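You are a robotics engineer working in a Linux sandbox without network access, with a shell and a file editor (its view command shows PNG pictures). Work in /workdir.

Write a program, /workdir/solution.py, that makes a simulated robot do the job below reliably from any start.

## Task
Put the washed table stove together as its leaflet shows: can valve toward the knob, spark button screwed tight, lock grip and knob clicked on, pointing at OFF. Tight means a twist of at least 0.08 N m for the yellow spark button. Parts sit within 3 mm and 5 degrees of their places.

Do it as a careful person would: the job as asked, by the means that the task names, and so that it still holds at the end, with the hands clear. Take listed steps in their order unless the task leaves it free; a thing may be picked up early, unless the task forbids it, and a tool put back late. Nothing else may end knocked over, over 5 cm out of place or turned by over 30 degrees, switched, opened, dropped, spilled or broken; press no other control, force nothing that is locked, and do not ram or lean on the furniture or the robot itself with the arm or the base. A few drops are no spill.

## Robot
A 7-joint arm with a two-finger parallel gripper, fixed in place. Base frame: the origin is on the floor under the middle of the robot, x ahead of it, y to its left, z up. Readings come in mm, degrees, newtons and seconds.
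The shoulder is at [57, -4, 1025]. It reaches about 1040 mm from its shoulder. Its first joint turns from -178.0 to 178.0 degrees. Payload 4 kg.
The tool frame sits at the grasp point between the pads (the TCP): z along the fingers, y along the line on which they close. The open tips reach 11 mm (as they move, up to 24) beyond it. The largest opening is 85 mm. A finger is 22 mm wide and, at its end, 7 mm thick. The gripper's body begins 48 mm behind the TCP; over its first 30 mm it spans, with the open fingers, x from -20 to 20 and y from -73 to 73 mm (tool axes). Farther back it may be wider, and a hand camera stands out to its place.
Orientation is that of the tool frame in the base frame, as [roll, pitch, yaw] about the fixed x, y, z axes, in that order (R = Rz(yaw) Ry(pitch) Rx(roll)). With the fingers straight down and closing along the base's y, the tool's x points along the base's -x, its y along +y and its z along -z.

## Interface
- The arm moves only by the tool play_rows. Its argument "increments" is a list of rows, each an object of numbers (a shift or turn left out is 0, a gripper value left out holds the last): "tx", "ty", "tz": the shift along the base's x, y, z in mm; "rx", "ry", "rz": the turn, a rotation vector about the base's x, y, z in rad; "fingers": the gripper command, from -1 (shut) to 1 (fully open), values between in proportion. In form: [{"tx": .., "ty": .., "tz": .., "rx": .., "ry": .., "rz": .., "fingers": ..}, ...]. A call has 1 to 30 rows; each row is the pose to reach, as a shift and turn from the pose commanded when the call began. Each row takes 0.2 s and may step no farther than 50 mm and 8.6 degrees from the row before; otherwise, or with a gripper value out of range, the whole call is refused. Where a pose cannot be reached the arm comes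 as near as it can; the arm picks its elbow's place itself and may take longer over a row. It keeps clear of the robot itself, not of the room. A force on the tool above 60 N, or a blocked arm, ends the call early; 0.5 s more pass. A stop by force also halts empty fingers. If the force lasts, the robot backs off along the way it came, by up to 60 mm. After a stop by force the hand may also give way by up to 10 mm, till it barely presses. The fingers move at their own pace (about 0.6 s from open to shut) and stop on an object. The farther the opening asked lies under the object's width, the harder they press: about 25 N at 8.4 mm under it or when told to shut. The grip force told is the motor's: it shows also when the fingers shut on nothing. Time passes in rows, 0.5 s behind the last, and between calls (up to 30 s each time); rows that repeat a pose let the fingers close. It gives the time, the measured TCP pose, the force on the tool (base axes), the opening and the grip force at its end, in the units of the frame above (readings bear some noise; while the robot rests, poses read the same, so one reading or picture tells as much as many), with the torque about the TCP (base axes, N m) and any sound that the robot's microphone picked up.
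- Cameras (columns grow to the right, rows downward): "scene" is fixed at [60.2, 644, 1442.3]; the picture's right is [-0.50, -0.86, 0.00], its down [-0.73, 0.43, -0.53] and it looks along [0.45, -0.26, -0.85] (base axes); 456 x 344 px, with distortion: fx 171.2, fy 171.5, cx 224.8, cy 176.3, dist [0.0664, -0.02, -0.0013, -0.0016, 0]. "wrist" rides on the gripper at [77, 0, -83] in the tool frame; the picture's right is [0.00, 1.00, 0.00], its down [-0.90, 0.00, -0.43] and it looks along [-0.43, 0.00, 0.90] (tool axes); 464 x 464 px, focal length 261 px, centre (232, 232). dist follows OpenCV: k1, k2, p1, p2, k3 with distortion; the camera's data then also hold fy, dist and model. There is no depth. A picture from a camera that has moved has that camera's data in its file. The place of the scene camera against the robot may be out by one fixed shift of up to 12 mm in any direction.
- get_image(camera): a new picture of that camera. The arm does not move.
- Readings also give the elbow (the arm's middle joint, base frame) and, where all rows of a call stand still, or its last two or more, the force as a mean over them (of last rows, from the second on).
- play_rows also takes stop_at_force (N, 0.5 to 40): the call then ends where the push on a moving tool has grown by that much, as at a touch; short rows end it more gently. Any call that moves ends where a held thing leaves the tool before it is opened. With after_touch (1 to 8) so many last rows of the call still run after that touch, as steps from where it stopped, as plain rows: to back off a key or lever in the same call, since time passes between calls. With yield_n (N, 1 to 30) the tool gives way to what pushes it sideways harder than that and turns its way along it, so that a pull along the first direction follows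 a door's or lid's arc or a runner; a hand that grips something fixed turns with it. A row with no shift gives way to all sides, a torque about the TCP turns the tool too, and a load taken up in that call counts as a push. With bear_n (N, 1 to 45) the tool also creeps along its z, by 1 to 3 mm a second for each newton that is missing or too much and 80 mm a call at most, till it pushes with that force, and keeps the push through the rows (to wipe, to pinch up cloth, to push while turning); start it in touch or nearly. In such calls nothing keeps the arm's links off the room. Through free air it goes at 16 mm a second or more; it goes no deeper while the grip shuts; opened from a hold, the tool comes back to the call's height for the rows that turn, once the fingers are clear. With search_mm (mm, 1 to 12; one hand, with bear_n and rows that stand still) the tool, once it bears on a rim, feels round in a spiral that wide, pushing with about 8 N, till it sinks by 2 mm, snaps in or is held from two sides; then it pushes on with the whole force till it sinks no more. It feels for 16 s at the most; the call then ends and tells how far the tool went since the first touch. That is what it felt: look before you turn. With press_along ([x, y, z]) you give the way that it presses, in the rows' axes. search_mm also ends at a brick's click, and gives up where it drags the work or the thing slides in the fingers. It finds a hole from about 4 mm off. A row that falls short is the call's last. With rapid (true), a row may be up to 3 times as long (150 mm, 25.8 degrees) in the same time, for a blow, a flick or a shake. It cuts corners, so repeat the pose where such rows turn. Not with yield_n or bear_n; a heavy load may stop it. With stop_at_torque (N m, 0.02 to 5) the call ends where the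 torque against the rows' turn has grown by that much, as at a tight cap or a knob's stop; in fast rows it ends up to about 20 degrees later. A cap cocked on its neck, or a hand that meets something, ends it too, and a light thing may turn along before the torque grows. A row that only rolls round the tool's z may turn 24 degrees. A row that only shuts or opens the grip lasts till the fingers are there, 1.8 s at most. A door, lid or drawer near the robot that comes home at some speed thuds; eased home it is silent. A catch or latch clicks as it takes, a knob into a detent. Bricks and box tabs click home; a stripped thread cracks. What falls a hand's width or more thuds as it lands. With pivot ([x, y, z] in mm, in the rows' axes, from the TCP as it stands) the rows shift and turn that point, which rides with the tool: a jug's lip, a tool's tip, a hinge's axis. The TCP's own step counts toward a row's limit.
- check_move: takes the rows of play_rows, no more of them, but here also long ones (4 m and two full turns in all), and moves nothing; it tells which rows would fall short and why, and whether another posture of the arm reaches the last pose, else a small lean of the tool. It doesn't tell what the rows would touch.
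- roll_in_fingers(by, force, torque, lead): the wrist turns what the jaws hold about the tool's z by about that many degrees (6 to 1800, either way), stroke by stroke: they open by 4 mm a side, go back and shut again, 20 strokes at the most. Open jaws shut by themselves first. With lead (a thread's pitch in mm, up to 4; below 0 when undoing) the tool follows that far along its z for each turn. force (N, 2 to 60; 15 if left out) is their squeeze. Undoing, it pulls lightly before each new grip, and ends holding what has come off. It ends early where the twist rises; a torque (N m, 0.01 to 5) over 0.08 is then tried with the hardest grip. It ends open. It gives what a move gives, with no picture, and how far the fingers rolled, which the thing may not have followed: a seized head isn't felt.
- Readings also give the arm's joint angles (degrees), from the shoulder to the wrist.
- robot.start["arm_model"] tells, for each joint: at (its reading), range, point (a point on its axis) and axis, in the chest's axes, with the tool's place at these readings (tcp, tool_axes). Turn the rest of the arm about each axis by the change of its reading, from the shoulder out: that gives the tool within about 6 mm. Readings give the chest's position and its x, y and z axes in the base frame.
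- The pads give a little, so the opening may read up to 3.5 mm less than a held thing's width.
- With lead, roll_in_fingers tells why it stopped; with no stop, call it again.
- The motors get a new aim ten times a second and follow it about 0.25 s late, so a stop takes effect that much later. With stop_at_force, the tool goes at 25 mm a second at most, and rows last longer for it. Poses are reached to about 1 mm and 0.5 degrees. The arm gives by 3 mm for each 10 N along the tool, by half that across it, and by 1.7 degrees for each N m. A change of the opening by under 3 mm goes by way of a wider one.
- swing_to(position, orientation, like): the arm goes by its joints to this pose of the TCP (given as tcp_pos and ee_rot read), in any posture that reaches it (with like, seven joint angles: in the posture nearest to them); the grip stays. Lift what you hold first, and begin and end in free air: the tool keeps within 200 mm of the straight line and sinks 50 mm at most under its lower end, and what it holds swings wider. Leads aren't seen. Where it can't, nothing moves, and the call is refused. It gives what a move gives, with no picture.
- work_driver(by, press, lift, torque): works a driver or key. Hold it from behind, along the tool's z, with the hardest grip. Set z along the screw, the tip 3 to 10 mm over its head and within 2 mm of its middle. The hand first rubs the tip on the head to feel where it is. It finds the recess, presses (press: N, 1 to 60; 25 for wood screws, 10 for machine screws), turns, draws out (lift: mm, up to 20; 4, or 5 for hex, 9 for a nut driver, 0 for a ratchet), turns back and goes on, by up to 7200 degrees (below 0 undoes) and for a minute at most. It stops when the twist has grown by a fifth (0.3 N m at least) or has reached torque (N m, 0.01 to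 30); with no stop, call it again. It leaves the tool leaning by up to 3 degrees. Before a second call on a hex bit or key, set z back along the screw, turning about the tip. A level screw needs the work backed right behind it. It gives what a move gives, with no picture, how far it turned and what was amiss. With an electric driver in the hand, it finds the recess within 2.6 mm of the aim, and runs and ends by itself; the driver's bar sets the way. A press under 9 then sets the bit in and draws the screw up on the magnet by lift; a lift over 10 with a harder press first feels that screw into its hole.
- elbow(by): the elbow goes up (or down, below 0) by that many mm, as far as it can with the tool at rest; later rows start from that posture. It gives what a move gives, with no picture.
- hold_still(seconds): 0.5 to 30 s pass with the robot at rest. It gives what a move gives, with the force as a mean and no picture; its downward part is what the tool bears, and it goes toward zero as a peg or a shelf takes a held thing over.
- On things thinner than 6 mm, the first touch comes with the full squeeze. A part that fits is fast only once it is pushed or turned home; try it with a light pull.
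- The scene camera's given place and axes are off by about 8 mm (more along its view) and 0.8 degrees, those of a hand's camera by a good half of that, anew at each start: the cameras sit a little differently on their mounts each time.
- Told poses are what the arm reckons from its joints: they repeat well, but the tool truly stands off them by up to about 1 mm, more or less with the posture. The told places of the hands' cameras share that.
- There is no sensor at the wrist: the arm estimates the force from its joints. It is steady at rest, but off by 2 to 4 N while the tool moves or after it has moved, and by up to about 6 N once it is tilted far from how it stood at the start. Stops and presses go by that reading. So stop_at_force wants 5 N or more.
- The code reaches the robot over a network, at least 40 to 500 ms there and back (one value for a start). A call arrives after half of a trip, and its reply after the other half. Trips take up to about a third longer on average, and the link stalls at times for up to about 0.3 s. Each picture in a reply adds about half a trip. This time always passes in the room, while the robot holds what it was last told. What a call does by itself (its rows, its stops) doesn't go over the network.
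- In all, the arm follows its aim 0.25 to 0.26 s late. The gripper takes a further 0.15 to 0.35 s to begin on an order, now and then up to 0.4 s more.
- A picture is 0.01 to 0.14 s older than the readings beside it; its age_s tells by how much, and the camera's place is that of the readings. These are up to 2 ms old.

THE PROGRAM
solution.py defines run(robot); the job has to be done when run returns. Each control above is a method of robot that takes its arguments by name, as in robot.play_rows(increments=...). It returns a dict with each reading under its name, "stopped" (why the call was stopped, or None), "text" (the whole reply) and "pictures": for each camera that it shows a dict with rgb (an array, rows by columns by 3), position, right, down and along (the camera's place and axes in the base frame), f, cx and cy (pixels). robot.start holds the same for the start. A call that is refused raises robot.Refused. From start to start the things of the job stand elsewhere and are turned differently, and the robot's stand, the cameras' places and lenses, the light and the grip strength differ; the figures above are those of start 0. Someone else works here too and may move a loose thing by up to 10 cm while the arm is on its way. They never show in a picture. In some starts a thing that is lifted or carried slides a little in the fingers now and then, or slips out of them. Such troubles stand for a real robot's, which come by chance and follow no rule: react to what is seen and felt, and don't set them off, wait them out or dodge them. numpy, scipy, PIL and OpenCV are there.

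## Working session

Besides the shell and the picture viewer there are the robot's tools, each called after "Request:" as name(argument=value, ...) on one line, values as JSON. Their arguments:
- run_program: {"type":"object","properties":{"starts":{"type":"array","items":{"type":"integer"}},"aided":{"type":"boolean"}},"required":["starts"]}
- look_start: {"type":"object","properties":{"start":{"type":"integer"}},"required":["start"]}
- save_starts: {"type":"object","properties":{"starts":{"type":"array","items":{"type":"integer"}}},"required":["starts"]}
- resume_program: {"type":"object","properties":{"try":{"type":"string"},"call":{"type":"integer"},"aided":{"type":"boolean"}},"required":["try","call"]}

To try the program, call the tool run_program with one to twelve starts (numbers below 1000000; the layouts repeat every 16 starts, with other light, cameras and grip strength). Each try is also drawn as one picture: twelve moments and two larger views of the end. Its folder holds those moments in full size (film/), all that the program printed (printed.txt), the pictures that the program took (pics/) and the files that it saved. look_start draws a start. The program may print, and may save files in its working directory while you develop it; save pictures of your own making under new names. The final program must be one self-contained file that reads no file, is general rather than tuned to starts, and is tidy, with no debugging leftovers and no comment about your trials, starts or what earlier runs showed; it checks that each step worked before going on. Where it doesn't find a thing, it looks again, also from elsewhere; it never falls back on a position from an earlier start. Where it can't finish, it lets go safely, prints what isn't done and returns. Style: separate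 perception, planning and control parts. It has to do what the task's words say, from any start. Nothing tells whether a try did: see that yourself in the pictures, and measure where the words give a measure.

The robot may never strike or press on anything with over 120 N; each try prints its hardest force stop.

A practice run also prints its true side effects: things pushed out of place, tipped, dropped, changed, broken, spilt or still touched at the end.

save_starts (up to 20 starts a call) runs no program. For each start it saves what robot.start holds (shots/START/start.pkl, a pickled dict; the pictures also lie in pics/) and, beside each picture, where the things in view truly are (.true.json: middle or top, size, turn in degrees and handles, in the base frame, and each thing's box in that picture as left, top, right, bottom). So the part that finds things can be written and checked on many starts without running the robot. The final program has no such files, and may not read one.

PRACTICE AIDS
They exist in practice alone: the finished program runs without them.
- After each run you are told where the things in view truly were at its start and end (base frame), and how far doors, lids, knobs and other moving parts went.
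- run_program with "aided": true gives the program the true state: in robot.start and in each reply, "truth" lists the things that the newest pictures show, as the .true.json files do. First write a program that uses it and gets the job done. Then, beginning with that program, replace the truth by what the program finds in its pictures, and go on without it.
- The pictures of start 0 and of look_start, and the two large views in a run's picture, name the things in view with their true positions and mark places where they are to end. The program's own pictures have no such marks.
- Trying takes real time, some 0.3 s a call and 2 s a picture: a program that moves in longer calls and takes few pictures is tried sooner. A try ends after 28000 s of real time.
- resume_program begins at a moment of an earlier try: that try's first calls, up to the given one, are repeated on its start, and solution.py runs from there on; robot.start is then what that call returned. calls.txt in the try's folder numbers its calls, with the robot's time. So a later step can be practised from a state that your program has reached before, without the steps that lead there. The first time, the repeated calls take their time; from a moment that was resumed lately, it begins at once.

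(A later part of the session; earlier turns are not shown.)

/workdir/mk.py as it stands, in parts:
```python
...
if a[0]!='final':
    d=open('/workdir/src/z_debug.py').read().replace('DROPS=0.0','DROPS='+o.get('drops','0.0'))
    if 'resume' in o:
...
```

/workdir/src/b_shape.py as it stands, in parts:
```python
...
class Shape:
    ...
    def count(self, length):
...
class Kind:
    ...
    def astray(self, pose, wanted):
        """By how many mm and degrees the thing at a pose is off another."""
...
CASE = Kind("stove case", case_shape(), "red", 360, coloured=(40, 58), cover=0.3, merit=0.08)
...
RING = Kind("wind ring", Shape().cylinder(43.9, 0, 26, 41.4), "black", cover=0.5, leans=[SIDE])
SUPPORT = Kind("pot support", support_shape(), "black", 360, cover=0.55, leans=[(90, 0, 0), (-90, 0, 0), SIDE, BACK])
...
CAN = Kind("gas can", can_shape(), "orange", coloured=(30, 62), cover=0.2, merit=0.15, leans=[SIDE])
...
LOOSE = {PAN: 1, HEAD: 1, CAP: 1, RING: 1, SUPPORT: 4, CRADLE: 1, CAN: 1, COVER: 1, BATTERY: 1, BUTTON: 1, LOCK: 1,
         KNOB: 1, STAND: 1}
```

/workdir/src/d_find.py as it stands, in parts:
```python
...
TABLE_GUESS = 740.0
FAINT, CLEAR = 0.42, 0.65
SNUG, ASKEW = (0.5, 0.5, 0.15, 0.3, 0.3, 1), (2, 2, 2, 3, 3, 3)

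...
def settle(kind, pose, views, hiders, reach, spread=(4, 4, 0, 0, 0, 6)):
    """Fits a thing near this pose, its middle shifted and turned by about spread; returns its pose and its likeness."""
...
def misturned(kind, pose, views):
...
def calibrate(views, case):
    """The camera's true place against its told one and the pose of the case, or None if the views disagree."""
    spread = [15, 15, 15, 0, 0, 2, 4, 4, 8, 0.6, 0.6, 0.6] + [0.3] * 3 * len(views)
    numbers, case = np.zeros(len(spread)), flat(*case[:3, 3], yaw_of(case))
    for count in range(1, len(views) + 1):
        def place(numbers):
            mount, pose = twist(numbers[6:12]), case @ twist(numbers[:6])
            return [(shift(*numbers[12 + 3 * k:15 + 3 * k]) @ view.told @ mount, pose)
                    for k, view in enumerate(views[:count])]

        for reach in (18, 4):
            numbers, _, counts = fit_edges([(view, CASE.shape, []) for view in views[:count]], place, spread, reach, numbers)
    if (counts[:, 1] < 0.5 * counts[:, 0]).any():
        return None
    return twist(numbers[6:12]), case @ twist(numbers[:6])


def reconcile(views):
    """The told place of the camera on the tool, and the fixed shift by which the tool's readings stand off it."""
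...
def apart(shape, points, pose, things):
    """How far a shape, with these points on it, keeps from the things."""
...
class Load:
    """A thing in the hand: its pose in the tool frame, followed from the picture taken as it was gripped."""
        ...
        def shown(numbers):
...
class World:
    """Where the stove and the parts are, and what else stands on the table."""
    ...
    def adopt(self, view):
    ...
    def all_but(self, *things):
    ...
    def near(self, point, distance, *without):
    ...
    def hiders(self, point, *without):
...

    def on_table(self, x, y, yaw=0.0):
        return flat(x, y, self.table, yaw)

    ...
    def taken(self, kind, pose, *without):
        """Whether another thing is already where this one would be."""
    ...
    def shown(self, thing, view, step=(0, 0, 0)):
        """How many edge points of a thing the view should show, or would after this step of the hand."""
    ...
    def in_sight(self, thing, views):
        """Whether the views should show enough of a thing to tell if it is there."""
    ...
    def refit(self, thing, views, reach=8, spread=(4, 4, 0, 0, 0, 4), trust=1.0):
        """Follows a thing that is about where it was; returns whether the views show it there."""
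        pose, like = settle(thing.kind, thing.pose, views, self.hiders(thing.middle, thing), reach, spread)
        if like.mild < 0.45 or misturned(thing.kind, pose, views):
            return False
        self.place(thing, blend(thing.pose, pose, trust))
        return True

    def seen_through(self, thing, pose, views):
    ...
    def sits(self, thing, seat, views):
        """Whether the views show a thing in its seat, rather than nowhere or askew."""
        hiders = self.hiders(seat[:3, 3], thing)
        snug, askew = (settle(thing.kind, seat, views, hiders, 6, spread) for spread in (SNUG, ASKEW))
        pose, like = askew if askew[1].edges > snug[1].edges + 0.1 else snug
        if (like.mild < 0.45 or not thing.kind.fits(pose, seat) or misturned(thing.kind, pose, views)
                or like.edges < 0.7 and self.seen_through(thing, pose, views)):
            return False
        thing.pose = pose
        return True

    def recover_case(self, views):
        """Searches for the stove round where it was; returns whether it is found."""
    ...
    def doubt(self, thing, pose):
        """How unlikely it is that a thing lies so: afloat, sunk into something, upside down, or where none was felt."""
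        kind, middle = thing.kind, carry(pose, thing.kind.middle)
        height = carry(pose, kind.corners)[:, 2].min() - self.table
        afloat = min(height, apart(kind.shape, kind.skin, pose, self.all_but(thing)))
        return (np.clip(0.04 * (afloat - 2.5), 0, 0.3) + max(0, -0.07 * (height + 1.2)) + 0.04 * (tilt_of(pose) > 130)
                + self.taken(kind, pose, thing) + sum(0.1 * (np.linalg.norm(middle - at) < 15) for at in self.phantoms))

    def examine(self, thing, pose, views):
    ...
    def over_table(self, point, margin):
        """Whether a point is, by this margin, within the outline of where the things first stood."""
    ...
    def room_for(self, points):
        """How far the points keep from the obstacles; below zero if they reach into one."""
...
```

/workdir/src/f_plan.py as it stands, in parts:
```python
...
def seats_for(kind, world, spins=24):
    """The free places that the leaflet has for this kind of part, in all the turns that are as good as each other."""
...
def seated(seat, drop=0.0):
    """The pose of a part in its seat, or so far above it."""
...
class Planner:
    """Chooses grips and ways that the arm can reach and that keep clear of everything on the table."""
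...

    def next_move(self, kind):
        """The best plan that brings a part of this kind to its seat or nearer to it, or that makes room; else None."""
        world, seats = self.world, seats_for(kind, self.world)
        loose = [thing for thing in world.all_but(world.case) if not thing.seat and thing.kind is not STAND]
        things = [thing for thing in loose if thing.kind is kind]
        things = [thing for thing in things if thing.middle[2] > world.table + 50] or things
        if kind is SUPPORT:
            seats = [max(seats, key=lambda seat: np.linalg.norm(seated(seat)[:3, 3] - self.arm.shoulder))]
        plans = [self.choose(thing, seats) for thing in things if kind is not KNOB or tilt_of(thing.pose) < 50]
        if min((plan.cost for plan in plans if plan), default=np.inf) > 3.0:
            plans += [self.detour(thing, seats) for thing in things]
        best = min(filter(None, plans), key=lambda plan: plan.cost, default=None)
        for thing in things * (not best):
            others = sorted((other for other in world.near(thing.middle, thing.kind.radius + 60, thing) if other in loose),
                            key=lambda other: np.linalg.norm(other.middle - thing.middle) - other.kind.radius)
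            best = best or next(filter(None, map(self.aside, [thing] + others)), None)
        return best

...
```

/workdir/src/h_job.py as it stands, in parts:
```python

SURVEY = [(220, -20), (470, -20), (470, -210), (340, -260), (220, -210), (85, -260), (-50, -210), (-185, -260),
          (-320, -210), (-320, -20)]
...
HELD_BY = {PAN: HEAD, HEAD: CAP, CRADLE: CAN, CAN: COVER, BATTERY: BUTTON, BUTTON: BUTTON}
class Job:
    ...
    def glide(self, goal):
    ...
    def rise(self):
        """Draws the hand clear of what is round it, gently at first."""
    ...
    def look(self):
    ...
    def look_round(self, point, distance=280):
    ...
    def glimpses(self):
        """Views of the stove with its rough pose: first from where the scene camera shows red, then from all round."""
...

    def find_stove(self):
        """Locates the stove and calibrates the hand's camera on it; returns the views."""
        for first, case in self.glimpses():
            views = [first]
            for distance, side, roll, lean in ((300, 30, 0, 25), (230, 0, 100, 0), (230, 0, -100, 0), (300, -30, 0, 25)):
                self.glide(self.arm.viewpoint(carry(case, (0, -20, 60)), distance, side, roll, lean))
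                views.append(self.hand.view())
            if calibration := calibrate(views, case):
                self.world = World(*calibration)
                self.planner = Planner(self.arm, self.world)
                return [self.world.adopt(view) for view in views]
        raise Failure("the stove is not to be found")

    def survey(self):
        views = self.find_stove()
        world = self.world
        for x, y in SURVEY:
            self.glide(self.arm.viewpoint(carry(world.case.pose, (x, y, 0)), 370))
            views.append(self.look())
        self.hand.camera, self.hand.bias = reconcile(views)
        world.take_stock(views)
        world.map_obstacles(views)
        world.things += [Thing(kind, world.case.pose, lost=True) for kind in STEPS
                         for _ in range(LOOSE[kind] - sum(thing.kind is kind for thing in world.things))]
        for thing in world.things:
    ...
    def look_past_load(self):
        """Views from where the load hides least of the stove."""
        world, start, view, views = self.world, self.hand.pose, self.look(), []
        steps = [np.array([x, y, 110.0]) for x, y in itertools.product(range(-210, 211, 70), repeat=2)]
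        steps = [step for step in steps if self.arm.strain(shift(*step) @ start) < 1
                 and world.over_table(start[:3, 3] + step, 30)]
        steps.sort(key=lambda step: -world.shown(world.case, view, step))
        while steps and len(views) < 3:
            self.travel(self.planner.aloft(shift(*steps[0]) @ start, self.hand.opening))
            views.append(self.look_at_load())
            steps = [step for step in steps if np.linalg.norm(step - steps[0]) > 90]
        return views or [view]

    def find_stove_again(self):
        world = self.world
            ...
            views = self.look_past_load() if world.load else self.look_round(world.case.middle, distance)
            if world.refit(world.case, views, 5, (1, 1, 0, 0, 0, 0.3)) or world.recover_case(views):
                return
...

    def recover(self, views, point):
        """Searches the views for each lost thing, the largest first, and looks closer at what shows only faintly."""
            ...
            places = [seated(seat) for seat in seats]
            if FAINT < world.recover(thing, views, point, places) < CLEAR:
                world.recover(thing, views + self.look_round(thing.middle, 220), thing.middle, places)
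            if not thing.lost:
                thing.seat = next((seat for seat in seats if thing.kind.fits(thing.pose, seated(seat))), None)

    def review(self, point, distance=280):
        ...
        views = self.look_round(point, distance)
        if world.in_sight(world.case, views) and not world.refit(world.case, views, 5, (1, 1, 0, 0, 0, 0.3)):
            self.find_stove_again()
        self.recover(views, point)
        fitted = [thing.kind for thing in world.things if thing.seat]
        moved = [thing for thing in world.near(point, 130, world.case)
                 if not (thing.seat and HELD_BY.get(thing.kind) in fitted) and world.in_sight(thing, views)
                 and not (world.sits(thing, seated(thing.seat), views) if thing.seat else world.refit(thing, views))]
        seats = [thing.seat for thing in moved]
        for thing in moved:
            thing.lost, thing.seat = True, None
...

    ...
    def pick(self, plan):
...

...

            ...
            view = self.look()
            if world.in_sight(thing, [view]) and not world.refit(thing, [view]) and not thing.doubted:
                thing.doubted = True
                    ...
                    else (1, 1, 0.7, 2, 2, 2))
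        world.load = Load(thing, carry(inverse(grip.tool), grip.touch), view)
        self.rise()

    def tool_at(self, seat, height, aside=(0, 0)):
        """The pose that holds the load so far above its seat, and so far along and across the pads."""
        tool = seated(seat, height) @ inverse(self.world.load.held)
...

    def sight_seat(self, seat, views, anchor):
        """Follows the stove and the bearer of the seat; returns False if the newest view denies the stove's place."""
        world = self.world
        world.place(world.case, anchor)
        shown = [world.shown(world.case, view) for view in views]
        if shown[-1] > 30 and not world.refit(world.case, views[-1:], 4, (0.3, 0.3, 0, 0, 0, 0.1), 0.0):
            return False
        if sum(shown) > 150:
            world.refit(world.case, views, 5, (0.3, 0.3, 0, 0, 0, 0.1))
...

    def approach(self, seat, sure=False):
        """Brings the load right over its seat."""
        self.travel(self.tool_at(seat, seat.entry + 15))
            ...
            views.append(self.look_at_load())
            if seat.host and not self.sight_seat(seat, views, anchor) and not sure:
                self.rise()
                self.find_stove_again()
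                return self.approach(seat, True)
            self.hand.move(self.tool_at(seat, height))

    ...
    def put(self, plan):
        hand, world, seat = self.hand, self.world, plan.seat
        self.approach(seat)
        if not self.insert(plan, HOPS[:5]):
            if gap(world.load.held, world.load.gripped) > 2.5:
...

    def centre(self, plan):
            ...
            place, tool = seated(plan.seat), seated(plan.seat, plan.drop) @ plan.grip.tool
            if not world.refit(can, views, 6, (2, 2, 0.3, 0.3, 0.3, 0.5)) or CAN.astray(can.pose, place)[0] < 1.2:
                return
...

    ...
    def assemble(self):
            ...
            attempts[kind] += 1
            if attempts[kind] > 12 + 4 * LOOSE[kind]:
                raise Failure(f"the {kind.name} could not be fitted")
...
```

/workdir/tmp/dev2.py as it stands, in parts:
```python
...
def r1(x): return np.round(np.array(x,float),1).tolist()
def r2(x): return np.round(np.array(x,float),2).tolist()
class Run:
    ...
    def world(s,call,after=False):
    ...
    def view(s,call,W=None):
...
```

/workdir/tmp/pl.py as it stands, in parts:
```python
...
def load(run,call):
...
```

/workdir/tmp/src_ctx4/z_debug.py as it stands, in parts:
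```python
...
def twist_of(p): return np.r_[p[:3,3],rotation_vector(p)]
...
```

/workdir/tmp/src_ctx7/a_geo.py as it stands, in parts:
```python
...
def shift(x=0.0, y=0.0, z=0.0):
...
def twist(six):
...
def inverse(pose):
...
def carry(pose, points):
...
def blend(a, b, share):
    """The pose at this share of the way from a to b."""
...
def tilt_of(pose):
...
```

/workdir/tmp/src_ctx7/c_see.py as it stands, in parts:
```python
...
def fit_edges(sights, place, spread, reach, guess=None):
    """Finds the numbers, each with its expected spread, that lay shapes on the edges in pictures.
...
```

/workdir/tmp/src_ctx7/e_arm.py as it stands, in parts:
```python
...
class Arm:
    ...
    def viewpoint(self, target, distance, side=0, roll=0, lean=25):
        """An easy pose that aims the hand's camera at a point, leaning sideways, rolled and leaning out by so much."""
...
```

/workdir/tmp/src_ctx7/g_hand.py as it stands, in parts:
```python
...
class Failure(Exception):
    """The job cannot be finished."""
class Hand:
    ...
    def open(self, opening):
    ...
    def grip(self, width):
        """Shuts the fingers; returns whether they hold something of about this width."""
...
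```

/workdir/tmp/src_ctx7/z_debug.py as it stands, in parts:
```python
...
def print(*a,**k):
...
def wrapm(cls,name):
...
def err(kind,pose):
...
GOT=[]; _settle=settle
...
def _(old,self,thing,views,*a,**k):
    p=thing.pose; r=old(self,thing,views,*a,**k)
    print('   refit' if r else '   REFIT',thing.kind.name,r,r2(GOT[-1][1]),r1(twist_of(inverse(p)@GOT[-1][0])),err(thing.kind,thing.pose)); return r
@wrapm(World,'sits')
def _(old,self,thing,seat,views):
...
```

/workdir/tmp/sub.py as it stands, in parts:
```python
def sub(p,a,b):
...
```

```bash
cd /workdir && grep -H "^MOUNT" runs/019*/log.txt runs/02*/log.txt | sed 's/runs.//; s/.log.txt//' | cut -c1-140; cat src/a_geo.py | head -100
```

```text
019_start32:MOUNT [ 3.3 -1.9  4.6 -0.2 -0.2  0.2] case [446.8 593.7 739.9   0.    0.  -48. ] bias [0.33, -0.29, 0.14] lost []
019_start33:MOUNT [-0.3 -0.7  0.3 -0.1 -0.2  0.1] case [321.1 586.8 741.1   0.    0.  -44. ] bias [0.68, 0.37, -0.27] lost []
019_start34:MOUNT [-3.8 -2.8  5.6 -0.1  0.1 -0.3] case [341.6 557.8 739.7   0.    0.  -48.4] bias [0.95, -0.24, 0.01] lost []
019_start35:MOUNT [ 1.3 -0.9 -0.1 -0.1  0.3  0. ] case [451.3 583.6 739.8   0.    0.  -44.7] bias [0.6, -0.13, -0.28] lost []
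019_start36:MOUNT [ 3.9 -0.2 -5.7  0.1  0.7 -0.2] case [504.3 513.3 740.1   0.    0.  -47.8] bias [-0.19, 0.65, 0.23] lost []
019_start37:MOUNT [-7.7  2.6 -2.9  0.2 -0.   0.1] case [499.3 500.4 739.7   0.    0.  -45. ] bias [-0.45, 0.19, 0.11] lost []
019_start39:MOUNT [ 0.5 -2.6  8.3 -0.3  0.1  0.2] case [364.1 571.4 740.    0.    0.  -48.2] bias [-0.27, 0.62, -0.08] lost []
019_start40:MOUNT [-1.2 -6.9 -5.4  0.2  0.3 -0.2] case [323.4 488.2 739.9   0.    0.  -43.4] bias [0.38, -0.53, -0.12] lost []
019_start41:MOUNT [ 1.8  2.   9.3 -0.2 -0.5  0.3] case [334.1 547.8 739.5   0.    0.  -40.2] bias [0.43, -0.47, -0.39] lost []
019_start44:MOUNT [-1.3  1.3 -1.7  0.1 -0.1 -0.1] case [401.6 562.2 740.8   0.    0.  -46.9] bias [-0.15, -0.63, -0.2] lost []
019_start46:MOUNT [-0.3 -3.5 -5.2  0.2  0.5 -0.3] case [287.1 588.3 739.    0.    0.  -47.4] bias [-0.23, 0.47, -0.08] lost []
019_start47:MOUNT [ 1.3  1.2 -0.8 -0.  -0.  -0.1] case [451.2 513.5 739.7   0.    0.  -40.3] bias [0.05, 0.66, -0.12] lost []
020_start48:MOUNT [ 0.7 -1.2  0.1 -0.  -0.2  0.3] case [446.4 595.2 739.8   0.    0.  -48. ] bias [-0.23, 0.42, 0.13] lost []
020_start49:MOUNT [1.  0.8 3.7 0.1 0.1 0.1] case [319.9 587.2 740.2   0.    0.  -43.9] bias [-0.15, 0.51, 0.22] lost []
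020_start50:MOUNT [ 0.2  3.2 -4.3  0.2  0.  -0. ] case [340.2 558.6 739.9   0.    0.  -48.2] bias [-0.01, 0.43, 0.09] lost []
020_start51:MOUNT [-2.2  5.3 14.2  0.4  0.3 -0. ] case [449.9 584.1 739.5   0.    0.  -44.4] bias [0.89, -0.1, 0.31] lost []
020_start52:MOUNT [ 2.8 -4.   1.7 -0.1 -0.2  0.4] case [503.8 512.2 739.1   0.    0.  -47.8] bias [-0.54, 0.32, 0.03] lost []
020_start53:MOUNT [ 2.5  0.3  1.5  0.1 -0.3 -0.2] case [499.3 500.6 738.8   0.    0.  -45.1] bias [-0.46, 0.32, -0.29] lost []
020_start54:MOUNT [-1.1 -6.1  0.9  0.3 -0.1 -0.2] case [281.9 534.7 740.2   0.    0.  -43.9] bias [0.69, 0.51, 0.18] lost []
020_start55:MOUNT [  3.6   2.7 -11.5   0.   -0.3   0.1] case [364.7 570.3 739.8   0.    0.  -48.2] bias [-0.6, 0.17, -0.17] lost []
020_start56:MOUNT [ 0.5 -1.8 -1.4  0.1 -1.2 -0. ] case [323.3 487.8 739.7   0.    0.  -43.5] bias [0.48, -0.52, -0.02] lost []
020_start57:MOUNT [ 3.8 -2.6  4.   0.1 -0.3 -0.2] case [334.3 548.3 739.9   0.    0.  -40.3] bias [0.26, 0.5, 0.22] lost []
020_start58:MOUNT [ 2.  -0.2 -2.2  0.9 -0.7 -0.2] case [408.9 402.5 741.1   0.    0.  -45.6] bias [-0.38, 0.12, 0.09] lost []
020_start59:MOUNT [-1.7 -5.3  1.7  0.6 -0.1  0. ] case [426.9 559.4 739.3   0.    0.  -48.4] bias [-0.45, -0.4, -0.13] lost []
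021_start60:MOUNT [ 6.2 -2.3 -9.2 -0.   0.2 -0. ] case [402.  563.7 739.1   0.    0.  -47. ] bias [0.72, 0.17, -0.12] lost []
021_start61:MOUNT [ 1.2  1.5  6.3 -0.1 -0.4 -0.4] case [407.5 623.8 738.5   0.    0.  -39. ] bias [-0.34, 0.43, -0.15] lost []
021_start62:MOUNT [ 0.2 -2.3 -5.3 -0.5 -0.   0.1] case [287.3 587.7 739.3   0.    0.  -47.1] bias [0.55, 0.25, -0.04] lost []
021_start63:MOUNT [-0.3  1.7 -1.7  0.3  0.   0.3] case [451.8 512.3 740.2   0.    0.  -40.6] bias [0.21, 0.64, -0.08] lost []
021_start64:MOUNT [ -4.6   0.2 -10.6  -0.1   0.5  -0.2] case [445.4 594.7 739.9   0.    0.  -47.9] bias [-0.64, 0.06, -0.11] lost []
021_start65:MOUNT [-5.2 -3.3  7.7  0.2  0.  -0.2] case [319.6 586.4 739.8   0.    0.  -43.9] bias [-0.03, -0.57, -0.09] lost []
021_start66:MOUNT [ 1.   4.  -4.1 -0.2  0.4 -0.2] case [340.3 559.3 739.8   0.    0.  -48.3] bias [0.19, 0.88, 0.07] lost []
021_start67:MOUNT [ 4.7  0.9 -1.3 -0.2  0.2 -0.2] case [451.1 584.  740.1   0.    0.  -44.9] bias [0.5, -0.31, -0.05] lost []
021_start68:MOUNT [-5.1 -0.8  9.8  0.4 -0.4 -0.1] case [504.7 511.6 739.8   0.    0.  -47.8] bias [0.5, -0.31, 0.1] lost []
021_start69:MOUNT [-0.9  3.4 -2.9  0.3  0.3 -0.2] case [498.9 500.5 740.3   0.    0.  -45. ] bias [-0.42, -0.14, -0.38] lost []
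021_start70:MOUNT [-0.2  2.7  3.4 -0.2 -0.7  0. ] case [281.  534.1 740.    0.    0.  -43.9] bias [0.43, 0.36, 0.11] lost []
021_start71:MOUNT [-7.4 -1.3 -2.9 -0.  -0.1 -0.6] case [364.9 570.4 739.4   0.    0.  -48.2] bias [0.15, -0.68, -0.0] lost []
import contextlib
import functools
import heapq
import itertools
import operator
from collections import Counter, namedtuple

import cv2
import numpy as np
from scipy import ndimage
from scipy.spatial import ConvexHull
from scipy.spatial.transform import Rotation


# ======================================================================================
# Geometry. A pose is a 4 x 4 matrix; lengths are in mm and angles in degrees.
# ======================================================================================

def shift(x=0.0, y=0.0, z=0.0):
    pose = np.eye(4)
    pose[:3, 3] = x, y, z
    return pose


def turn(x=0.0, y=0.0, z=0.0):
    """The turn with this rotation vector."""
    pose = np.eye(4)
    pose[:3, :3] = cv2.Rodrigues(np.radians([float(x), float(y), float(z)]))[0]
    return pose


def twist(six):
    return shift(*six[:3]) @ turn(*six[3:])


def flat(x, y, z, yaw=0.0):
    return shift(x, y, z) @ turn(z=yaw)


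def inverse(pose):
    back = np.eye(4)
    back[:3, :3] = pose[:3, :3].T
    back[:3, 3] = -pose[:3, :3].T @ pose[:3, 3]
    return back


def carry(pose, points):
    return np.asarray(points, float) @ pose[:3, :3].T + pose[:3, 3]


def rotation_vector(pose):
    return Rotation.from_matrix(pose[:3, :3]).as_rotvec(degrees=True)


def blend(a, b, share):
    """The pose at this share of the way from a to b."""
    way, rotation = b[:3, 3] - a[:3, 3], rotation_vector(b @ inverse(a))
    return shift(*(a[:3, 3] + way * share)) @ turn(*(rotation * share)) @ shift(*-a[:3, 3]) @ a


def angle_between(a, b):
    return np.linalg.norm(rotation_vector(b @ inverse(a)))


def yaw_of(pose):
    return np.degrees(np.arctan2(pose[1, 0], pose[0, 0]))


def tilt_of(pose):
    return np.degrees(np.arccos(np.clip(pose[2, 2], -1, 1)))


def wrap(angle, period=360.0):
    return (angle + period / 2) % period - period / 2


def gap(a, b):
    return np.linalg.norm(a[:3, 3] - b[:3, 3])


def unit(vectors):
    return vectors / np.maximum(np.linalg.norm(vectors, axis=-1, keepdims=True), 1e-9)


def some(array, most):
    """At most so many rows, evenly chosen."""
    return array[np.linspace(0, len(array) - 1, min(len(array), most)).astype(int)]


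def circle(radius, z, count):
    angle = np.arange(count) * 2 * np.pi / count
    return np.c_[radius * np.cos(angle), radius * np.sin(angle), np.full(count, z)]


def rectangle(x0, x1, y0, y1, z):
    return np.array([[x0, y0, z], [x1, y0, z], [x1, y1, z], [x0, y1, z]], float)
```

```bash
cd /workdir && cat > tmp/t52.py <<'E'
exec(open('/workdir/tmp/dev2.py').read())
for name in sys.argv[1:]:
    R=Run(name); calls=[s['call'] for s in R.S if s['camera']=='wrist'][:15]
    W=R.world(calls[-1],after=True); V=[R.view(c,W) for c in calls]
    W0=R.world(calls[5]); case=W0.case.pose; mount=W0.mount
    use=[v for v in V if W0.shown(W0.case,v)>150]
    s=f"{name} n={len(use)} z={case[2,3]:.1f}"
    spread=[3,3,3,0,0,1, 3,3,3,.4,.4,.4]+[0.3]*3*len(use); numbers=np.zeros(len(spread))
    def place(numbers):
        m,pose=mount@twist(numbers[6:12]),case@twist(numbers[:6])
        return [(shift(*numbers[12+3*k:15+3*k])@v.told@m,pose) for k,v in enumerate(use)]
    for reach in (4,0):
        numbers,_,counts=fit_edges([(v,CASE.shape,W.hiders(W.case.middle,W.case)) for v in use],place,spread,reach,numbers)
    print(s,'->',round(case[2,3]+numbers[2],1),r1(numbers[:2]),r1(numbers[6:9]),r2(numbers[9:12]),'like',r2(counts[:,1]/counts[:,0]),'jit',round(float(numbers[12:].std()),2))
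E
export OMP_NUM_THREADS=1; (timeout 550 python tmp/t52.py 021_start61 020_start52 020_start53 020_start58 019_start33 019_start44 019_start46 & timeout 550 python tmp/t52.py 020_start59 021_start62 021_start71 021_start67 020_start49 021_start63 020_start48; wait)
```

```text
020_start59 n=10 z=739.3 -> 739.3 [-0.1, 0.1] [0.2, -0.0, 0.1] [0.01, -0.03, 0.0] like [0.88, 0.89, 0.84, 0.86, 0.82, 0.83, 0.82, 0.85, 0.84, 0.86] jit 0.19
021_start62 n=12 z=739.3 -> 739.2 [-0.0, -0.0] [0.0, -0.0, 0.0] [0.01, 0.01, 0.09] like [0.91, 0.92, 0.88, 0.9, 0.86, 0.89, 0.92, 0.89, 0.9, 0.88, 0.92, 0.92] jit 0.11
021_start71 n=11 z=739.4 -> 739.4 [-0.0, 0.0] [-0.2, 0.2, 0.0] [0.04, 0.05, -0.14] like [0.86, 0.87, 0.82, 0.84, 0.78, 0.77, 0.8, 0.83, 0.8, 0.83, 0.91] jit 0.12
021_start67 n=12 z=740.1 -> 740.0 [0.1, 0.3] [-0.3, -0.2, 0.2] [-0.01, 0.05, -0.39] like [0.79, 0.72, 0.71, 0.75, 0.68, 0.62, 0.64, 0.75, 0.71, 0.76, 0.74, 0.78] jit 0.28
020_start49 n=11 z=740.2 -> 740.0 [-0.0, 0.2] [0.0, -0.2, 0.2] [0.01, 0.0, -0.05] like [0.74, 0.71, 0.7, 0.72, 0.69, 0.6, 0.63, 0.71, 0.7, 0.74, 0.8] jit 0.22
021_start63 n=11 z=740.2 -> 740.0 [-0.0, 0.1] [-0.3, 0.1, 0.1] [0.05, 0.07, -0.23] like [0.91, 0.87, 0.85, 0.85, 0.82, 0.82, 0.85, 0.84, 0.85, 0.86, 0.85] jit 0.19
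020_start48 n=10 z=739.8 -> 740.0 [-0.0, 0.1] [-0.0, -0.2, -0.0] [-0.07, 0.02, -0.17] like [0.8, 0.82, 0.76, 0.8, 0.77, 0.75, 0.71, 0.8, 0.76, 0.8] jit 0.22
021_start61 n=10 z=738.5 -> 738.4 [-0.0, 0.0] [-0.2, 0.2, -0.0] [0.03, 0.07, -0.09] like [0.9, 0.87, 0.85, 0.84, 0.83, 0.83, 0.84, 0.85, 0.83, 0.85] jit 0.36
020_start52 n=12 z=739.1 -> 738.9 [-0.0, 0.1] [-0.0, -0.2, 0.1] [-0.02, 0.01, -0.05] like [0.75, 0.67, 0.72, 0.73, 0.72, 0.61, 0.64, 0.71, 0.7, 0.74, 0.75, 0.75] jit 0.12
020_start53 n=11 z=738.8 -> 738.9 [0.0, 0.0] [-0.0, 0.1, -0.1] [0.02, 0.02, -0.08] like [0.94, 0.91, 0.9, 0.88, 0.85, 0.86, 0.89, 0.9, 0.89, 0.89, 0.89] jit 0.1
020_start58 n=10 z=741.1 -> 741.0 [-0.1, 0.1] [0.0, -0.1, 0.0] [-0.02, 0.01, -0.15] like [0.89, 0.86, 0.82, 0.85, 0.81, 0.82, 0.83, 0.84, 0.82, 0.82] jit 0.15
019_start33 n=11 z=741.1 -> 741.0 [0.0, 0.2] [-0.2, -0.0, 0.2] [0.03, 0.06, -0.2] like [0.88, 0.89, 0.84, 0.86, 0.82, 0.82, 0.83, 0.87, 0.82, 0.86, 0.91] jit 0.25
019_start44 n=10 z=740.8 -> 740.6 [-0.1, 0.1] [0.3, -0.1, 0.1] [0.01, -0.05, 0.03] like [0.85, 0.89, 0.81, 0.85, 0.82, 0.83, 0.82, 0.84, 0.81, 0.86] jit 0.19
019_start46 n=12 z=739.0 -> 739.2 [-0.0, 0.0] [0.0, -0.1, -0.1] [-0.05, 0.01, 0.03] like [0.87, 0.84, 0.83, 0.86, 0.84, 0.83, 0.9, 0.8, 0.86, 0.83, 0.88, 0.93] jit 0.15
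```

```bash
cd /workdir && cp -r src tmp/src_ctx8 && cat > tmp/e1.py <<'E'
exec(open('/workdir/tmp/sub.py').read())
D,H,F,Z='/workdir/src/d_find.py','/workdir/src/h_job.py','/workdir/src/f_plan.py','/workdir/src/z_debug.py'
def rep(f,a,b):
    s=open(f).read(); assert s.count(a)==1,(f,a,s.count(a)); open(f,'w').write(s.replace(a,b))
rep(D,"FAINT, CLEAR = 0.42, 0.65\n","DENIED, FAINT, SHOWN, CLEAR = 0.32, 0.42, 0.45, 0.65\n")
rep(D,'''        """Follows a thing that is about where it was; returns whether the views show it there."""
        pose, like = settle(thing.kind, thing.pose, views, self.hiders(thing.middle, thing), reach, spread)
        if like.mild < 0.45 or misturned(thing.kind, pose, views):
            return False
        self.place(thing, blend(thing.pose, pose, trust))
        return True
''','''        """Follows a thing that is about where it was; returns how well the views show it there."""
        pose, like = settle(thing.kind, thing.pose, views, self.hiders(thing.middle, thing), reach, spread)
        if misturned(thing.kind, pose, views):
            return 0.0
        if like.mild >= SHOWN:
            self.place(thing, blend(thing.pose, pose, trust))
        return like.mild

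    def follow_case(self, views):
        """Whether the views show the stove just where it was, or else near there."""
        return (self.refit(self.case, views, 0, (0.3, 0.3, 0, 0, 0, 0.1)) >= FAINT
                or self.refit(self.case, views, 5, (1, 1, 0, 0, 0, 0.3)) >= SHOWN)
''')
rep(D,"if (like.mild < 0.45 or not thing.kind.fits","if (like.mild < SHOWN or not thing.kind.fits")
rep(D,"if (counts[:, 1] < 0.5 * counts[:, 0]).any():","if (counts[:, 1] < FAINT * counts[:, 0]).any():")
rep(D,'''        """How unlikely it is that a thing lies so: afloat, sunk into something, upside down, or where none was felt."""
        kind, middle = thing.kind, carry(pose, thing.kind.middle)
        height = carry(pose, kind.corners)[:, 2].min() - self.table
        afloat = min(height, apart(kind.shape, kind.skin, pose, self.all_but(thing)))
        return (np.clip(0.04 * (afloat - 2.5), 0, 0.3) + max(0, -0.07 * (height + 1.2)) + 0.04 * (tilt_of(pose) > 130)
                + self.taken(kind, pose, thing) + sum(0.1 * (np.linalg.norm(middle - at) < 15) for at in self.phantoms))
''','''        """How unlikely it is that a thing lies so: afloat, in something, upside down, or where none was felt."""
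        kind, middle = thing.kind, carry(pose, thing.kind.middle)
        height = carry(pose, kind.corners)[:, 2].min() - self.table
        afloat = min(height, apart(kind.shape, kind.skin, pose, self.all_but(thing)))
        inside = self.taken(kind, pose, thing) + max(0, -0.07 * (height + 1.2)) + 0.2 * (self.room_for([middle]) < 5)
        missed = sum(np.linalg.norm(middle - phantom) < 15 for phantom in self.phantoms)
        return np.clip(0.04 * (afloat - 2.5), 0, 0.3) + inside + 0.04 * (tilt_of(pose) > 130) + 0.1 * missed
''')
rep(D,'''    def on_table(self, x, y, yaw=0.0):''','''    def on_stove(self, thing):
        return (np.abs(carry(inverse(self.case.pose), thing.middle)) <= np.abs(CASE.corners).max(axis=0))[:2].all()

    def on_table(self, x, y, yaw=0.0):''')

rep(H,'''    def find_stove(self):
        """Locates the stove and calibrates the hand's camera on it; returns the views."""
        for first, case in self.glimpses():
            views = [first]
            for distance, side, roll, lean in ((300, 30, 0, 25), (230, 0, 100, 0), (230, 0, -100, 0), (300, -30, 0, 25)):
                self.glide(self.arm.viewpoint(carry(case, (0, -20, 60)), distance, side, roll, lean))
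                views.append(self.hand.view())
            if calibration := calibrate(views, case):
                self.world = World(*calibration)
                self.planner = Planner(self.arm, self.world)
                return [self.world.adopt(view) for view in views]
        raise Failure("the stove is not to be found")

    def survey(self):
        views = self.find_stove()
        world = self.world
        for x, y in SURVEY:
            self.glide(self.arm.viewpoint(carry(world.case.pose, (x, y, 0)), 370))
            views.append(self.look())
        self.hand.camera, self.hand.bias = reconcile(views)
''','''    def find_stove(self):
        """Looks at the stove and over the table round it, and calibrates the hand's camera; returns the views."""
        def view_at(case, point, *how):
            self.glide(self.arm.viewpoint(carry(case, point), *how))
            return self.hand.view()

        for first, case in self.glimpses():
            views = [first] + [view_at(case, (0, -20, 60), *how) for how in STOVE_VIEWS]
            if calibration := calibrate(views, case):
                rough = World(*calibration)
                views += [view_at(rough.case.pose, (x, y, 0), 370) for x, y in SURVEY]
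                showing = [view for view in views if rough.shown(rough.case, rough.adopt(view)) > 150]
                if calibration := calibrate(showing, rough.case.pose):
                    self.world = World(*calibration)
                    self.planner = Planner(self.arm, self.world)
                    return [self.world.adopt(view) for view in views]
        raise Failure("the stove is not to be found")

    def survey(self):
        """Finds the stove, the parts and the obstacles."""
        views = self.find_stove()
        world = self.world
        self.hand.camera, self.hand.bias = reconcile(views)
''')
rep(H,"SURVEY = [","STOVE_VIEWS = [(300, 30, 0, 25), (230, 0, 100, 0), (230, 0, -100, 0), (300, -30, 0, 25)]\nSURVEY = [")
rep(H,"and world.over_table(start[:3, 3] + step, 30)]","and world.over_table(start[:3, 3] + step, max(30, 0.8 * world.load.thing.kind.radius))]")
rep(H,"if world.refit(world.case, views, 5, (1, 1, 0, 0, 0, 0.3)) or world.recover_case(views):","if world.follow_case(views) or world.recover_case(views):")
rep(H,'''            if FAINT < world.recover(thing, views, point, places) < CLEAR:
                world.recover(thing, views + self.look_round(thing.middle, 220), thing.middle, places)
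''','''            if FAINT < world.recover(thing, views, point, places) < CLEAR:
                first = thing.middle
                like = world.recover(thing, views + self.look_round(first, 220), first, places)
                thing.lost |= like < 0.55 and np.linalg.norm(thing.middle - first) > 12
''')
rep(H,"if world.in_sight(world.case, views) and not world.refit(world.case, views, 5, (1, 1, 0, 0, 0, 0.3)):","if world.in_sight(world.case, views) and not world.follow_case(views):")
rep(H,'''        fitted = [thing.kind for thing in world.things if thing.seat]
        moved = [thing for thing in world.near(point, 130, world.case)
                 if not (thing.seat and HELD_BY.get(thing.kind) in fitted) and world.in_sight(thing, views)
                 and not (world.sits(thing, seated(thing.seat), views) if thing.seat else world.refit(thing, views))]
''','''        fitted = [thing.kind for thing in world.things if thing.seat]
        moved = [thing for thing in world.near(point, 130, world.case)
                 if not (thing.seat and HELD_BY.get(thing.kind) in fitted) and world.in_sight(thing, views)
                 and not (world.sits(thing, seated(thing.seat), views) if thing.seat
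                          else world.refit(thing, views) >= SHOWN)]
''')
rep(H,"if world.in_sight(thing, [view]) and not world.refit(thing, [view]) and not thing.doubted:",
 "least = DENIED if world.on_stove(thing) else SHOWN\n            if world.in_sight(thing, [view]) and world.refit(thing, [view]) < least and not thing.doubted:")
rep(H,"        world.load = Load(thing, carry(inverse(grip.tool), grip.touch), view)\n","        world.load, thing.seat = Load(thing, carry(inverse(grip.tool), grip.touch), view), None\n")
rep(H,'''    def sight_seat(self, seat, views, anchor):
        """Follows the stove and the bearer of the seat; returns False if the newest view denies the stove's place."""
        world = self.world
        world.place(world.case, anchor)
        shown = [world.shown(world.case, view) for view in views]
        if shown[-1] > 30 and not world.refit(world.case, views[-1:], 4, (0.3, 0.3, 0, 0, 0, 0.1), 0.0):
            return False
''','''    def sight_seat(self, seat, views, anchor, least):
        """Follows the stove and the bearer of the seat; returns False if the newest view shows the stove too poorly."""
        world = self.world
        world.place(world.case, anchor)
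        shown = [world.shown(world.case, view) for view in views]
        if shown[-1] > 30 and world.refit(world.case, views[-1:], 4, (0.3, 0.3, 0, 0, 0, 0.1), 0.0) < least:
            return False
''')
rep(H,'''    def approach(self, seat, sure=False):
        """Brings the load right over its seat."""''','''    def approach(self, seat, least):
        """Brings the load right over its seat; looks for the stove if it shows less well there than this."""''')
rep(H,'''not self.sight_seat(seat, views, anchor) and not sure:
                self.rise()
                self.find_stove_again()
                return self.approach(seat, True)''','''not self.sight_seat(seat, views, anchor, least):
                self.rise()
                self.find_stove_again()
                return self.approach(seat, 0.0)''')
rep(H,'''        self.approach(seat)
''','''        self.approach(seat, DENIED)
''')
rep(H,'''            self.rise()
            self.find_stove_again()
            self.approach(seat, True)
''','''            self.rise()
            self.approach(seat, FAINT)
''')
rep(H,"if not world.refit(can, views, 6, (2, 2, 0.3, 0.3, 0.3, 0.5)) or CAN.astray(can.pose, place)[0] < 1.2:",
      "if world.refit(can, views, 6, (2, 2, 0.3, 0.3, 0.3, 0.5)) < SHOWN or CAN.astray(can.pose, place)[0] < 1.2:")
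rep(H,"if attempts[kind] > 12 + 4 * LOOSE[kind]:","if attempts[kind] > 16 + 4 * LOOSE[kind]:")

rep(F,'''        world, seats = self.world, seats_for(kind, self.world)
''','''        world, seats = self.world, seats_for(kind, self.world)
        if clearing := next(filter(None, map(self.aside, self.in_the_way(kind))), None):
            return clearing
''')
rep(F,'''    def next_move(self, kind):''','''    def in_the_way(self, kind):
        """What has to come off the stove before this kind can go on: stray parts, and the supports over the ring."""
        world = self.world
        return sorted((thing for thing in world.all_but(world.case) if thing.kind is not kind and world.on_stove(thing)
                       and (not thing.seat or kind is RING and thing.kind is SUPPORT)), key=lambda thing: bool(thing.seat))

    def next_move(self, kind):''')
rep(Z,"print('   refit' if r else '   REFIT',thing.kind.name,r,","print('   refit' if r>=SHOWN else '   REFIT',thing.kind.name,round(float(r),2),")
E
python tmp/e1.py && grep -n "refit(" src/[a-x]*.py | grep -v "def " | cut -c1-170; grep -n "class Kind" -A62 src/b_shape.py
```

```text
src/d_find.py:451:        return (self.refit(self.case, views, 0, (0.3, 0.3, 0, 0, 0, 0.1)) >= FAINT
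src/d_find.py:452:                or self.refit(self.case, views, 5, (1, 1, 0, 0, 0, 0.3)) >= SHOWN)
src/h_job.py:161:                          else world.refit(thing, views) >= SHOWN)]
src/h_job.py:196:            if world.in_sight(thing, [view]) and world.refit(thing, [view]) < least and not thing.doubted:
src/h_job.py:207:        world.refit(thing, [view], 5, (0.3, 0.3, 0.02, 0.1, 0.1, 0.5) if world.rested(thing.kind, thing.pose) is not None
src/h_job.py:223:        if shown[-1] > 30 and world.refit(world.case, views[-1:], 4, (0.3, 0.3, 0, 0, 0, 0.1), 0.0) < least:
src/h_job.py:226:            world.refit(world.case, views, 5, (0.3, 0.3, 0, 0, 0, 0.1))
src/h_job.py:228:            world.refit(world.case, views, 0, (0.1, 0.1, 0, 0, 0, 0.03))
src/h_job.py:230:            world.refit(seat.host, views, 3, (0.3, 0.3, 0, 0, 0, 0.2), 0.4)
src/h_job.py:285:            world.refit(world.case, views, 5, (0.5, 0.5, 0, 0, 0, 0.2), 0.5)
src/h_job.py:287:            if world.refit(can, views, 6, (2, 2, 0.3, 0.3, 0.3, 0.5)) < SHOWN or CAN.astray(can.pose, place)[0] < 1.2:
src/h_job.py:317:        world.refit(world.case, views, 5, (0.5, 0.5, 0, 0, 0, 0.2), 0.5)
250:class Kind:
251-    """A kind of thing: its shape, its colour, and the ways in which it can rest on the table.
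252-
253-    period is the turn about its z after which it looks the same, 0 for a round thing.
254-    coloured is the range of heights that bears the colour, and cover the share of it that shows the colour.
255-    leans are the turns that lay it over into its other rests.
256-    """
257-
258-    def __init__(self, name, shape, tint, period=0, coloured=(0, 999), cover=0.7, merit=0.2, leans=()):
259-        self.name, self.shape, self.tint, self.period, self.cover = name, shape, tint, period, cover
260-        self.merit, self.filling = merit, (filling := shape.filling(150))
261-        self.marks = filling[(filling[:, 2] > coloured[0]) & (filling[:, 2] < coloured[1])][:24]
262-        self.corners = np.concatenate(shape.corners)
263-        self.middle = (self.corners.min(axis=0) + self.corners.max(axis=0)) / 2
264-        self.radius = np.linalg.norm(self.corners - self.middle, axis=1).max()
265-        self.skin, self.round = shape.skin(25.0), bool(shape.barrels) and period in (0, 360)
266-        self.rests = [np.eye(4)] + [lying(shape, turn(*lean)) for lean in leans]
267-        self.usual_rests = self.rests[:1]
268-
269-    def astray(self, pose, wanted):
270-        """By how many mm and degrees the thing at a pose is off another."""
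271-        error = inverse(wanted) @ pose
272-        angle = np.hypot(tilt_of(error), wrap(yaw_of(error), self.period) if self.period else 0)
273-        return np.linalg.norm(carry(error, self.middle) - self.middle), angle
274-
275-    def fits(self, pose, wanted):
276-        off, angle = self.astray(pose, wanted)
277-        return off < 2.7 and angle < 4.0
278-
279-    def attitudes(self, step, least, most):
280-        """Orientations, so many degrees apart, that lean away from the nearest rest by an angle between the two."""
281-        count = int(41253 / step ** 2)
282-        for k in range(count):
283-            tilt, heading = np.degrees(np.arccos(1 - (2 * k + 1) / count)), 137.508 * k
284-            for spin in [heading] if self.round else np.arange(0, self.period - step / 2, step):
285-                attitude = turn(z=heading) @ turn(y=tilt) @ turn(z=spin - heading)
286-                nearest = max(attitude[2, :3] @ rest[2, :3] for rest in self.rests)
287-                if least <= np.degrees(np.arccos(min(nearest, 1))) < most:
288-                    yield attitude
289-
290-
291-SIDE, BACK = (0, 90, 0), (0, 180, 0)
292-CASE = Kind("stove case", case_shape(), "red", 360, coloured=(40, 58), cover=0.3, merit=0.08)
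293-STAND = Kind("drying stand", Shape().box(-30, 30, -30, 30, 0, 5).cylinder(16, 5, 20, 11), "grey", 90)
294-PAN = Kind("drip pan", pan_shape(), "grey", 90)
295-HEAD = Kind("burner head", Shape(spacing=2).cylinder(9.7, 0, 18).cylinder(22, 18, 22, top_radius=26)
296-            .cylinder(26.6, 22, 33.7, 20.7), "grey", leans=[(0, 50, 0), SIDE, BACK])
297-HEAD.usual_rests = HEAD.rests[:2] + [shift(z=5)]
298-CAP = Kind("burner cap", Shape(spacing=2).cylinder(19.5, 0, 6).cylinder(25.7, 6, 13.5)
299-           .solid(np.r_[circle(25, 13.5, 16), circle(8, 16, 16)]), "yellow", leans=[SIDE, BACK])
300-RING = Kind("wind ring", Shape().cylinder(43.9, 0, 26, 41.4), "black", cover=0.5, leans=[SIDE])
301-SUPPORT = Kind("pot support", support_shape(), "black", 360, cover=0.55, leans=[(90, 0, 0), (-90, 0, 0), SIDE, BACK])
302-CRADLE = Kind("can cradle", cradle_shape(), "grey", 180, merit=0.13)
303-CAN = Kind("gas can", can_shape(), "orange", coloured=(30, 62), cover=0.2, merit=0.15, leans=[SIDE])
304-COVER = Kind("can cover", cover_shape(), "black", 180, merit=0.15)
305-BATTERY = Kind("battery", Shape(spacing=1.5).cylinder(7, 0, 49.5).hoop(7, 36), "green", coloured=(0, 26), cover=0.3,
306-               merit=0.09, leans=[SIDE, BACK])
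307-BUTTON = Kind("spark button", chamfered_shape(13.8, 22.5, 11.7, 27), "yellow", leans=[SIDE, BACK])
308-LOCK = Kind("lock grip", chamfered_shape(9.8, 19.5, 6.7, 24.6), "blue", merit=0.14, leans=[SIDE, BACK])
309-KNOB = Kind("gas knob", chamfered_shape(17, 13, 16, 18.5).loop(rectangle(1, 15, -1.7, 1.7, 18.8)), "black", 360,
310-            cover=0.45, leans=[SIDE, BACK])
311-LOOSE = {PAN: 1, HEAD: 1, CAP: 1, RING: 1, SUPPORT: 4, CRADLE: 1, CAN: 1, COVER: 1, BATTERY: 1, BUTTON: 1, LOCK: 1,
312-         KNOB: 1, STAND: 1}
```

```bash
cd /workdir && cat > tmp/rep.py <<'E'
D,H,F,Z,B,C,E_,G,A=['/workdir/src/'+x for x in ('d_find.py','h_job.py','f_plan.py','z_debug.py','b_shape.py','c_see.py','e_arm.py','g_hand.py','a_geo.py')]
def rep(f,a,b):
    s=open(f).read(); assert s.count(a)==1,(f,a,s.count(a)); open(f,'w').write(s.replace(a,b))
E
cat > tmp/e2.py <<'E'
exec(open('/workdir/tmp/rep.py').read())
rep(D,'''        """Whether the views show the stove just where it was, or else near there."""
        return (self.refit(self.case, views, 0, (0.3, 0.3, 0, 0, 0, 0.1)) >= FAINT
                or self.refit(self.case, views, 5, (1, 1, 0, 0, 0, 0.3)) >= SHOWN)
''','''        """Whether the views show the stove just where it was, or else, and much better, near there."""
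        stayed, moved = (settle(CASE, self.case.pose, views, self.hiders(self.case.middle, self.case), *how)
                         for how in ((0, (0.3, 0.3, 0, 0, 0, 0.1)), (8, (2, 2, 0, 0, 0, 0.5))))
        pose, like = moved if moved[1].edges > stayed[1].edges + 0.15 else stayed
        if like.mild >= FAINT:
            self.place(self.case, pose)
        return like.mild >= FAINT
''')
rep(Z,"@wrapm(World,'sits')","""@wrapm(World,'follow_case')
def _(old,self,views):
    p=self.case.pose; r=old(self,views); print('   follow' if r else '   FOLLOW','stove case',r,r2(GOT[-2][1]),r2(GOT[-1][1]),r1(twist_of(inverse(p)@self.case.pose)),err(CASE,self.case.pose)); return r
@wrapm(World,'sits')""")
E
python tmp/e2.py; awk 'length>120{print FILENAME":"FNR": "$0}' src/[a-x]_*.py | sed 's/src.//' | cut -c1-175; cat /tmp/smoke.py
```

```text
b_shape.py:23:         return np.stack([np.resize(faces, (max(map(len, self.faces)), 4)) for faces in self.faces], axis=1).astype(np.float32)
d_find.py:69:                 cv2.scaleAdd(layer[max(y, 0):height + min(y, 0), max(x, 0):width + min(x, 0)], float(weight), part, part)
d_find.py:98:             colour = self.gather((self.tint(kind.tint, int(mark[2] / self.LAYER) // 2 * 2 + 1), mark[:2], 1 / len(marks))
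d_find.py:104:         return [(best[row, column], self.corner @ flat(column * self.CELL, row * self.CELL, 0, best_yaw[row, column]) @ rest)
d_find.py:139:             along = trace.normals[:, ::-1] * [1, -1] * 0.6 * shape.spacing / np.linalg.norm(trace.pixel_steps[:, :1], axis=2)
d_find.py:157:             terms += [(edges[k], point) for k, point in zip(self.bins(view.project(ends) - view.project(points)), points)]
d_find.py:164:         first, levels = self.strides @ (self.margin, self.margin, lowest), max(self.counts[0] - self.margin - lowest - 1, 1)
d_find.py:166:         starts = first + np.rint((np.array([point for _, point in terms]) - self.middle) / self.cell).astype(int) @ self.strides
d_find.py:273:             numbers, _, counts = fit_edges([(view, CASE.shape, []) for view in views[:count]], place, spread, reach, numbers)
d_find.py:285:     camera[:3, :3] = Rotation.from_matrix([view.tool[:3, :3].T @ view.told[:3, :3] for view in views]).mean().as_matrix()
d_find.py:335:         numbers = fit_edges([(view, self.imprint, hiders)], lambda numbers: [(view.camera, shown(numbers))], spread, reach,
e_arm.py:86:     """Poses from the start, where the last joint reads roll, to the goal, on which the wrist turns as its joints allow."""
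f_plan.py:6: Seat = namedtuple("Seat", "host pose entry caught drops room lean cost slant", defaults=((0,), 4.0, 66.0, 0.0, np.eye(4)))
f_plan.py:98:         grips += [*can_grips((45, 60, 90), (60, 75, 90, 105), 7, 0.5), *can_grips((45, 60, 75, 90), (60, 75, 90, 105), 2, 1.5)]
f_plan.py:118:         return [seat for seat in seats if not any(thing.seat and gap(thing.pose, seated(seat)) < 10 for thing in world.things)]
f_plan.py:161:         """How the open hand best leaves a pose, straight up or else back along its fingers, and its room on that way."""
f_plan.py:191:         return risk if risk == np.inf or self.way_out(tool, grip.loose, others + [Thing(thing.kind, pose)])[1] > least else np.inf
f_plan.py:194:         """The cheapest way to grip a thing, unless it is held, and bring it to a seat; or None. Dear checks come last."""
f_plan.py:220:         goals, steepness = np.array([seated(seat, seat.drops[0]) for seat in seats]), np.cos(np.radians([seat.lean for seat in seats]))
f_plan.py:225:         heap = sorted((grip.cost, next(order), 2 if held else 0, Plan(grip.cost, thing, grip, None, 0)) for grip in grips)
f_plan.py:240:             around = np.concatenate([carry(spot, circle(share * thing.kind.radius, z, 16)) for share, z in ((1, 8), (0.5, 1))])
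f_plan.py:241:             room = min(other.kind.shape.distance(carry(inverse(other.pose), around)).min() for other in world.all_but(thing))
f_plan.py:252:         free = thing.home is not None and apart(thing.kind.shape, thing.kind.skin, thing.home, self.world.all_but(thing)) > 3
f_plan.py:280:         return next(filter(None, plans), None) or self.choose(thing, [home._replace(cost=8.0) for home in self.homeward(thing)
f_plan.py:294:                        and (not thing.seat or kind is RING and thing.kind is SUPPORT)), key=lambda thing: bool(thing.seat))
f_plan.py:311:             others = sorted((other for other in world.near(thing.middle, thing.kind.radius + 60, thing) if other in loose),
f_plan.py:357:         needed = np.array([min(8, *(room - 3 + 0.2 * gap(pose, end) for room, end in zip(rooms([start, goal]), (start, goal))))
h_job.py:207:         world.refit(thing, [view], 5, (0.3, 0.3, 0.02, 0.1, 0.1, 0.5) if world.rested(thing.kind, thing.pose) is not None
h_job.py:252:                 hand.play(between(hand.pose, raised, 10) + between(raised, self.tool_at(seat, seat.entry + 4, aside), 2))
h_job.py:256:             short = (carry(hand.pose @ load.held, kind.corners) - carry(seated(seat, plan.drop), kind.corners))[:, 2].max()
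import os,pickle,sys
os.chdir('/tmp'); g={'__name__':'solution'}
exec(open('/workdir/solution.py').read(),g)
st=pickle.load(open('/workdir/shots/3/start.pkl','rb'))
class R:
    start=st
    class Refused(Exception): pass
    def get_image(s,camera): return {'pictures':st['pictures']}
    def swing_to(s,**a): return dict(st,stopped=None)
    def play_rows(s,**a): return dict(st,stopped=None)
g['run'](R())
print(open('log.txt').read()[-1500:])
```

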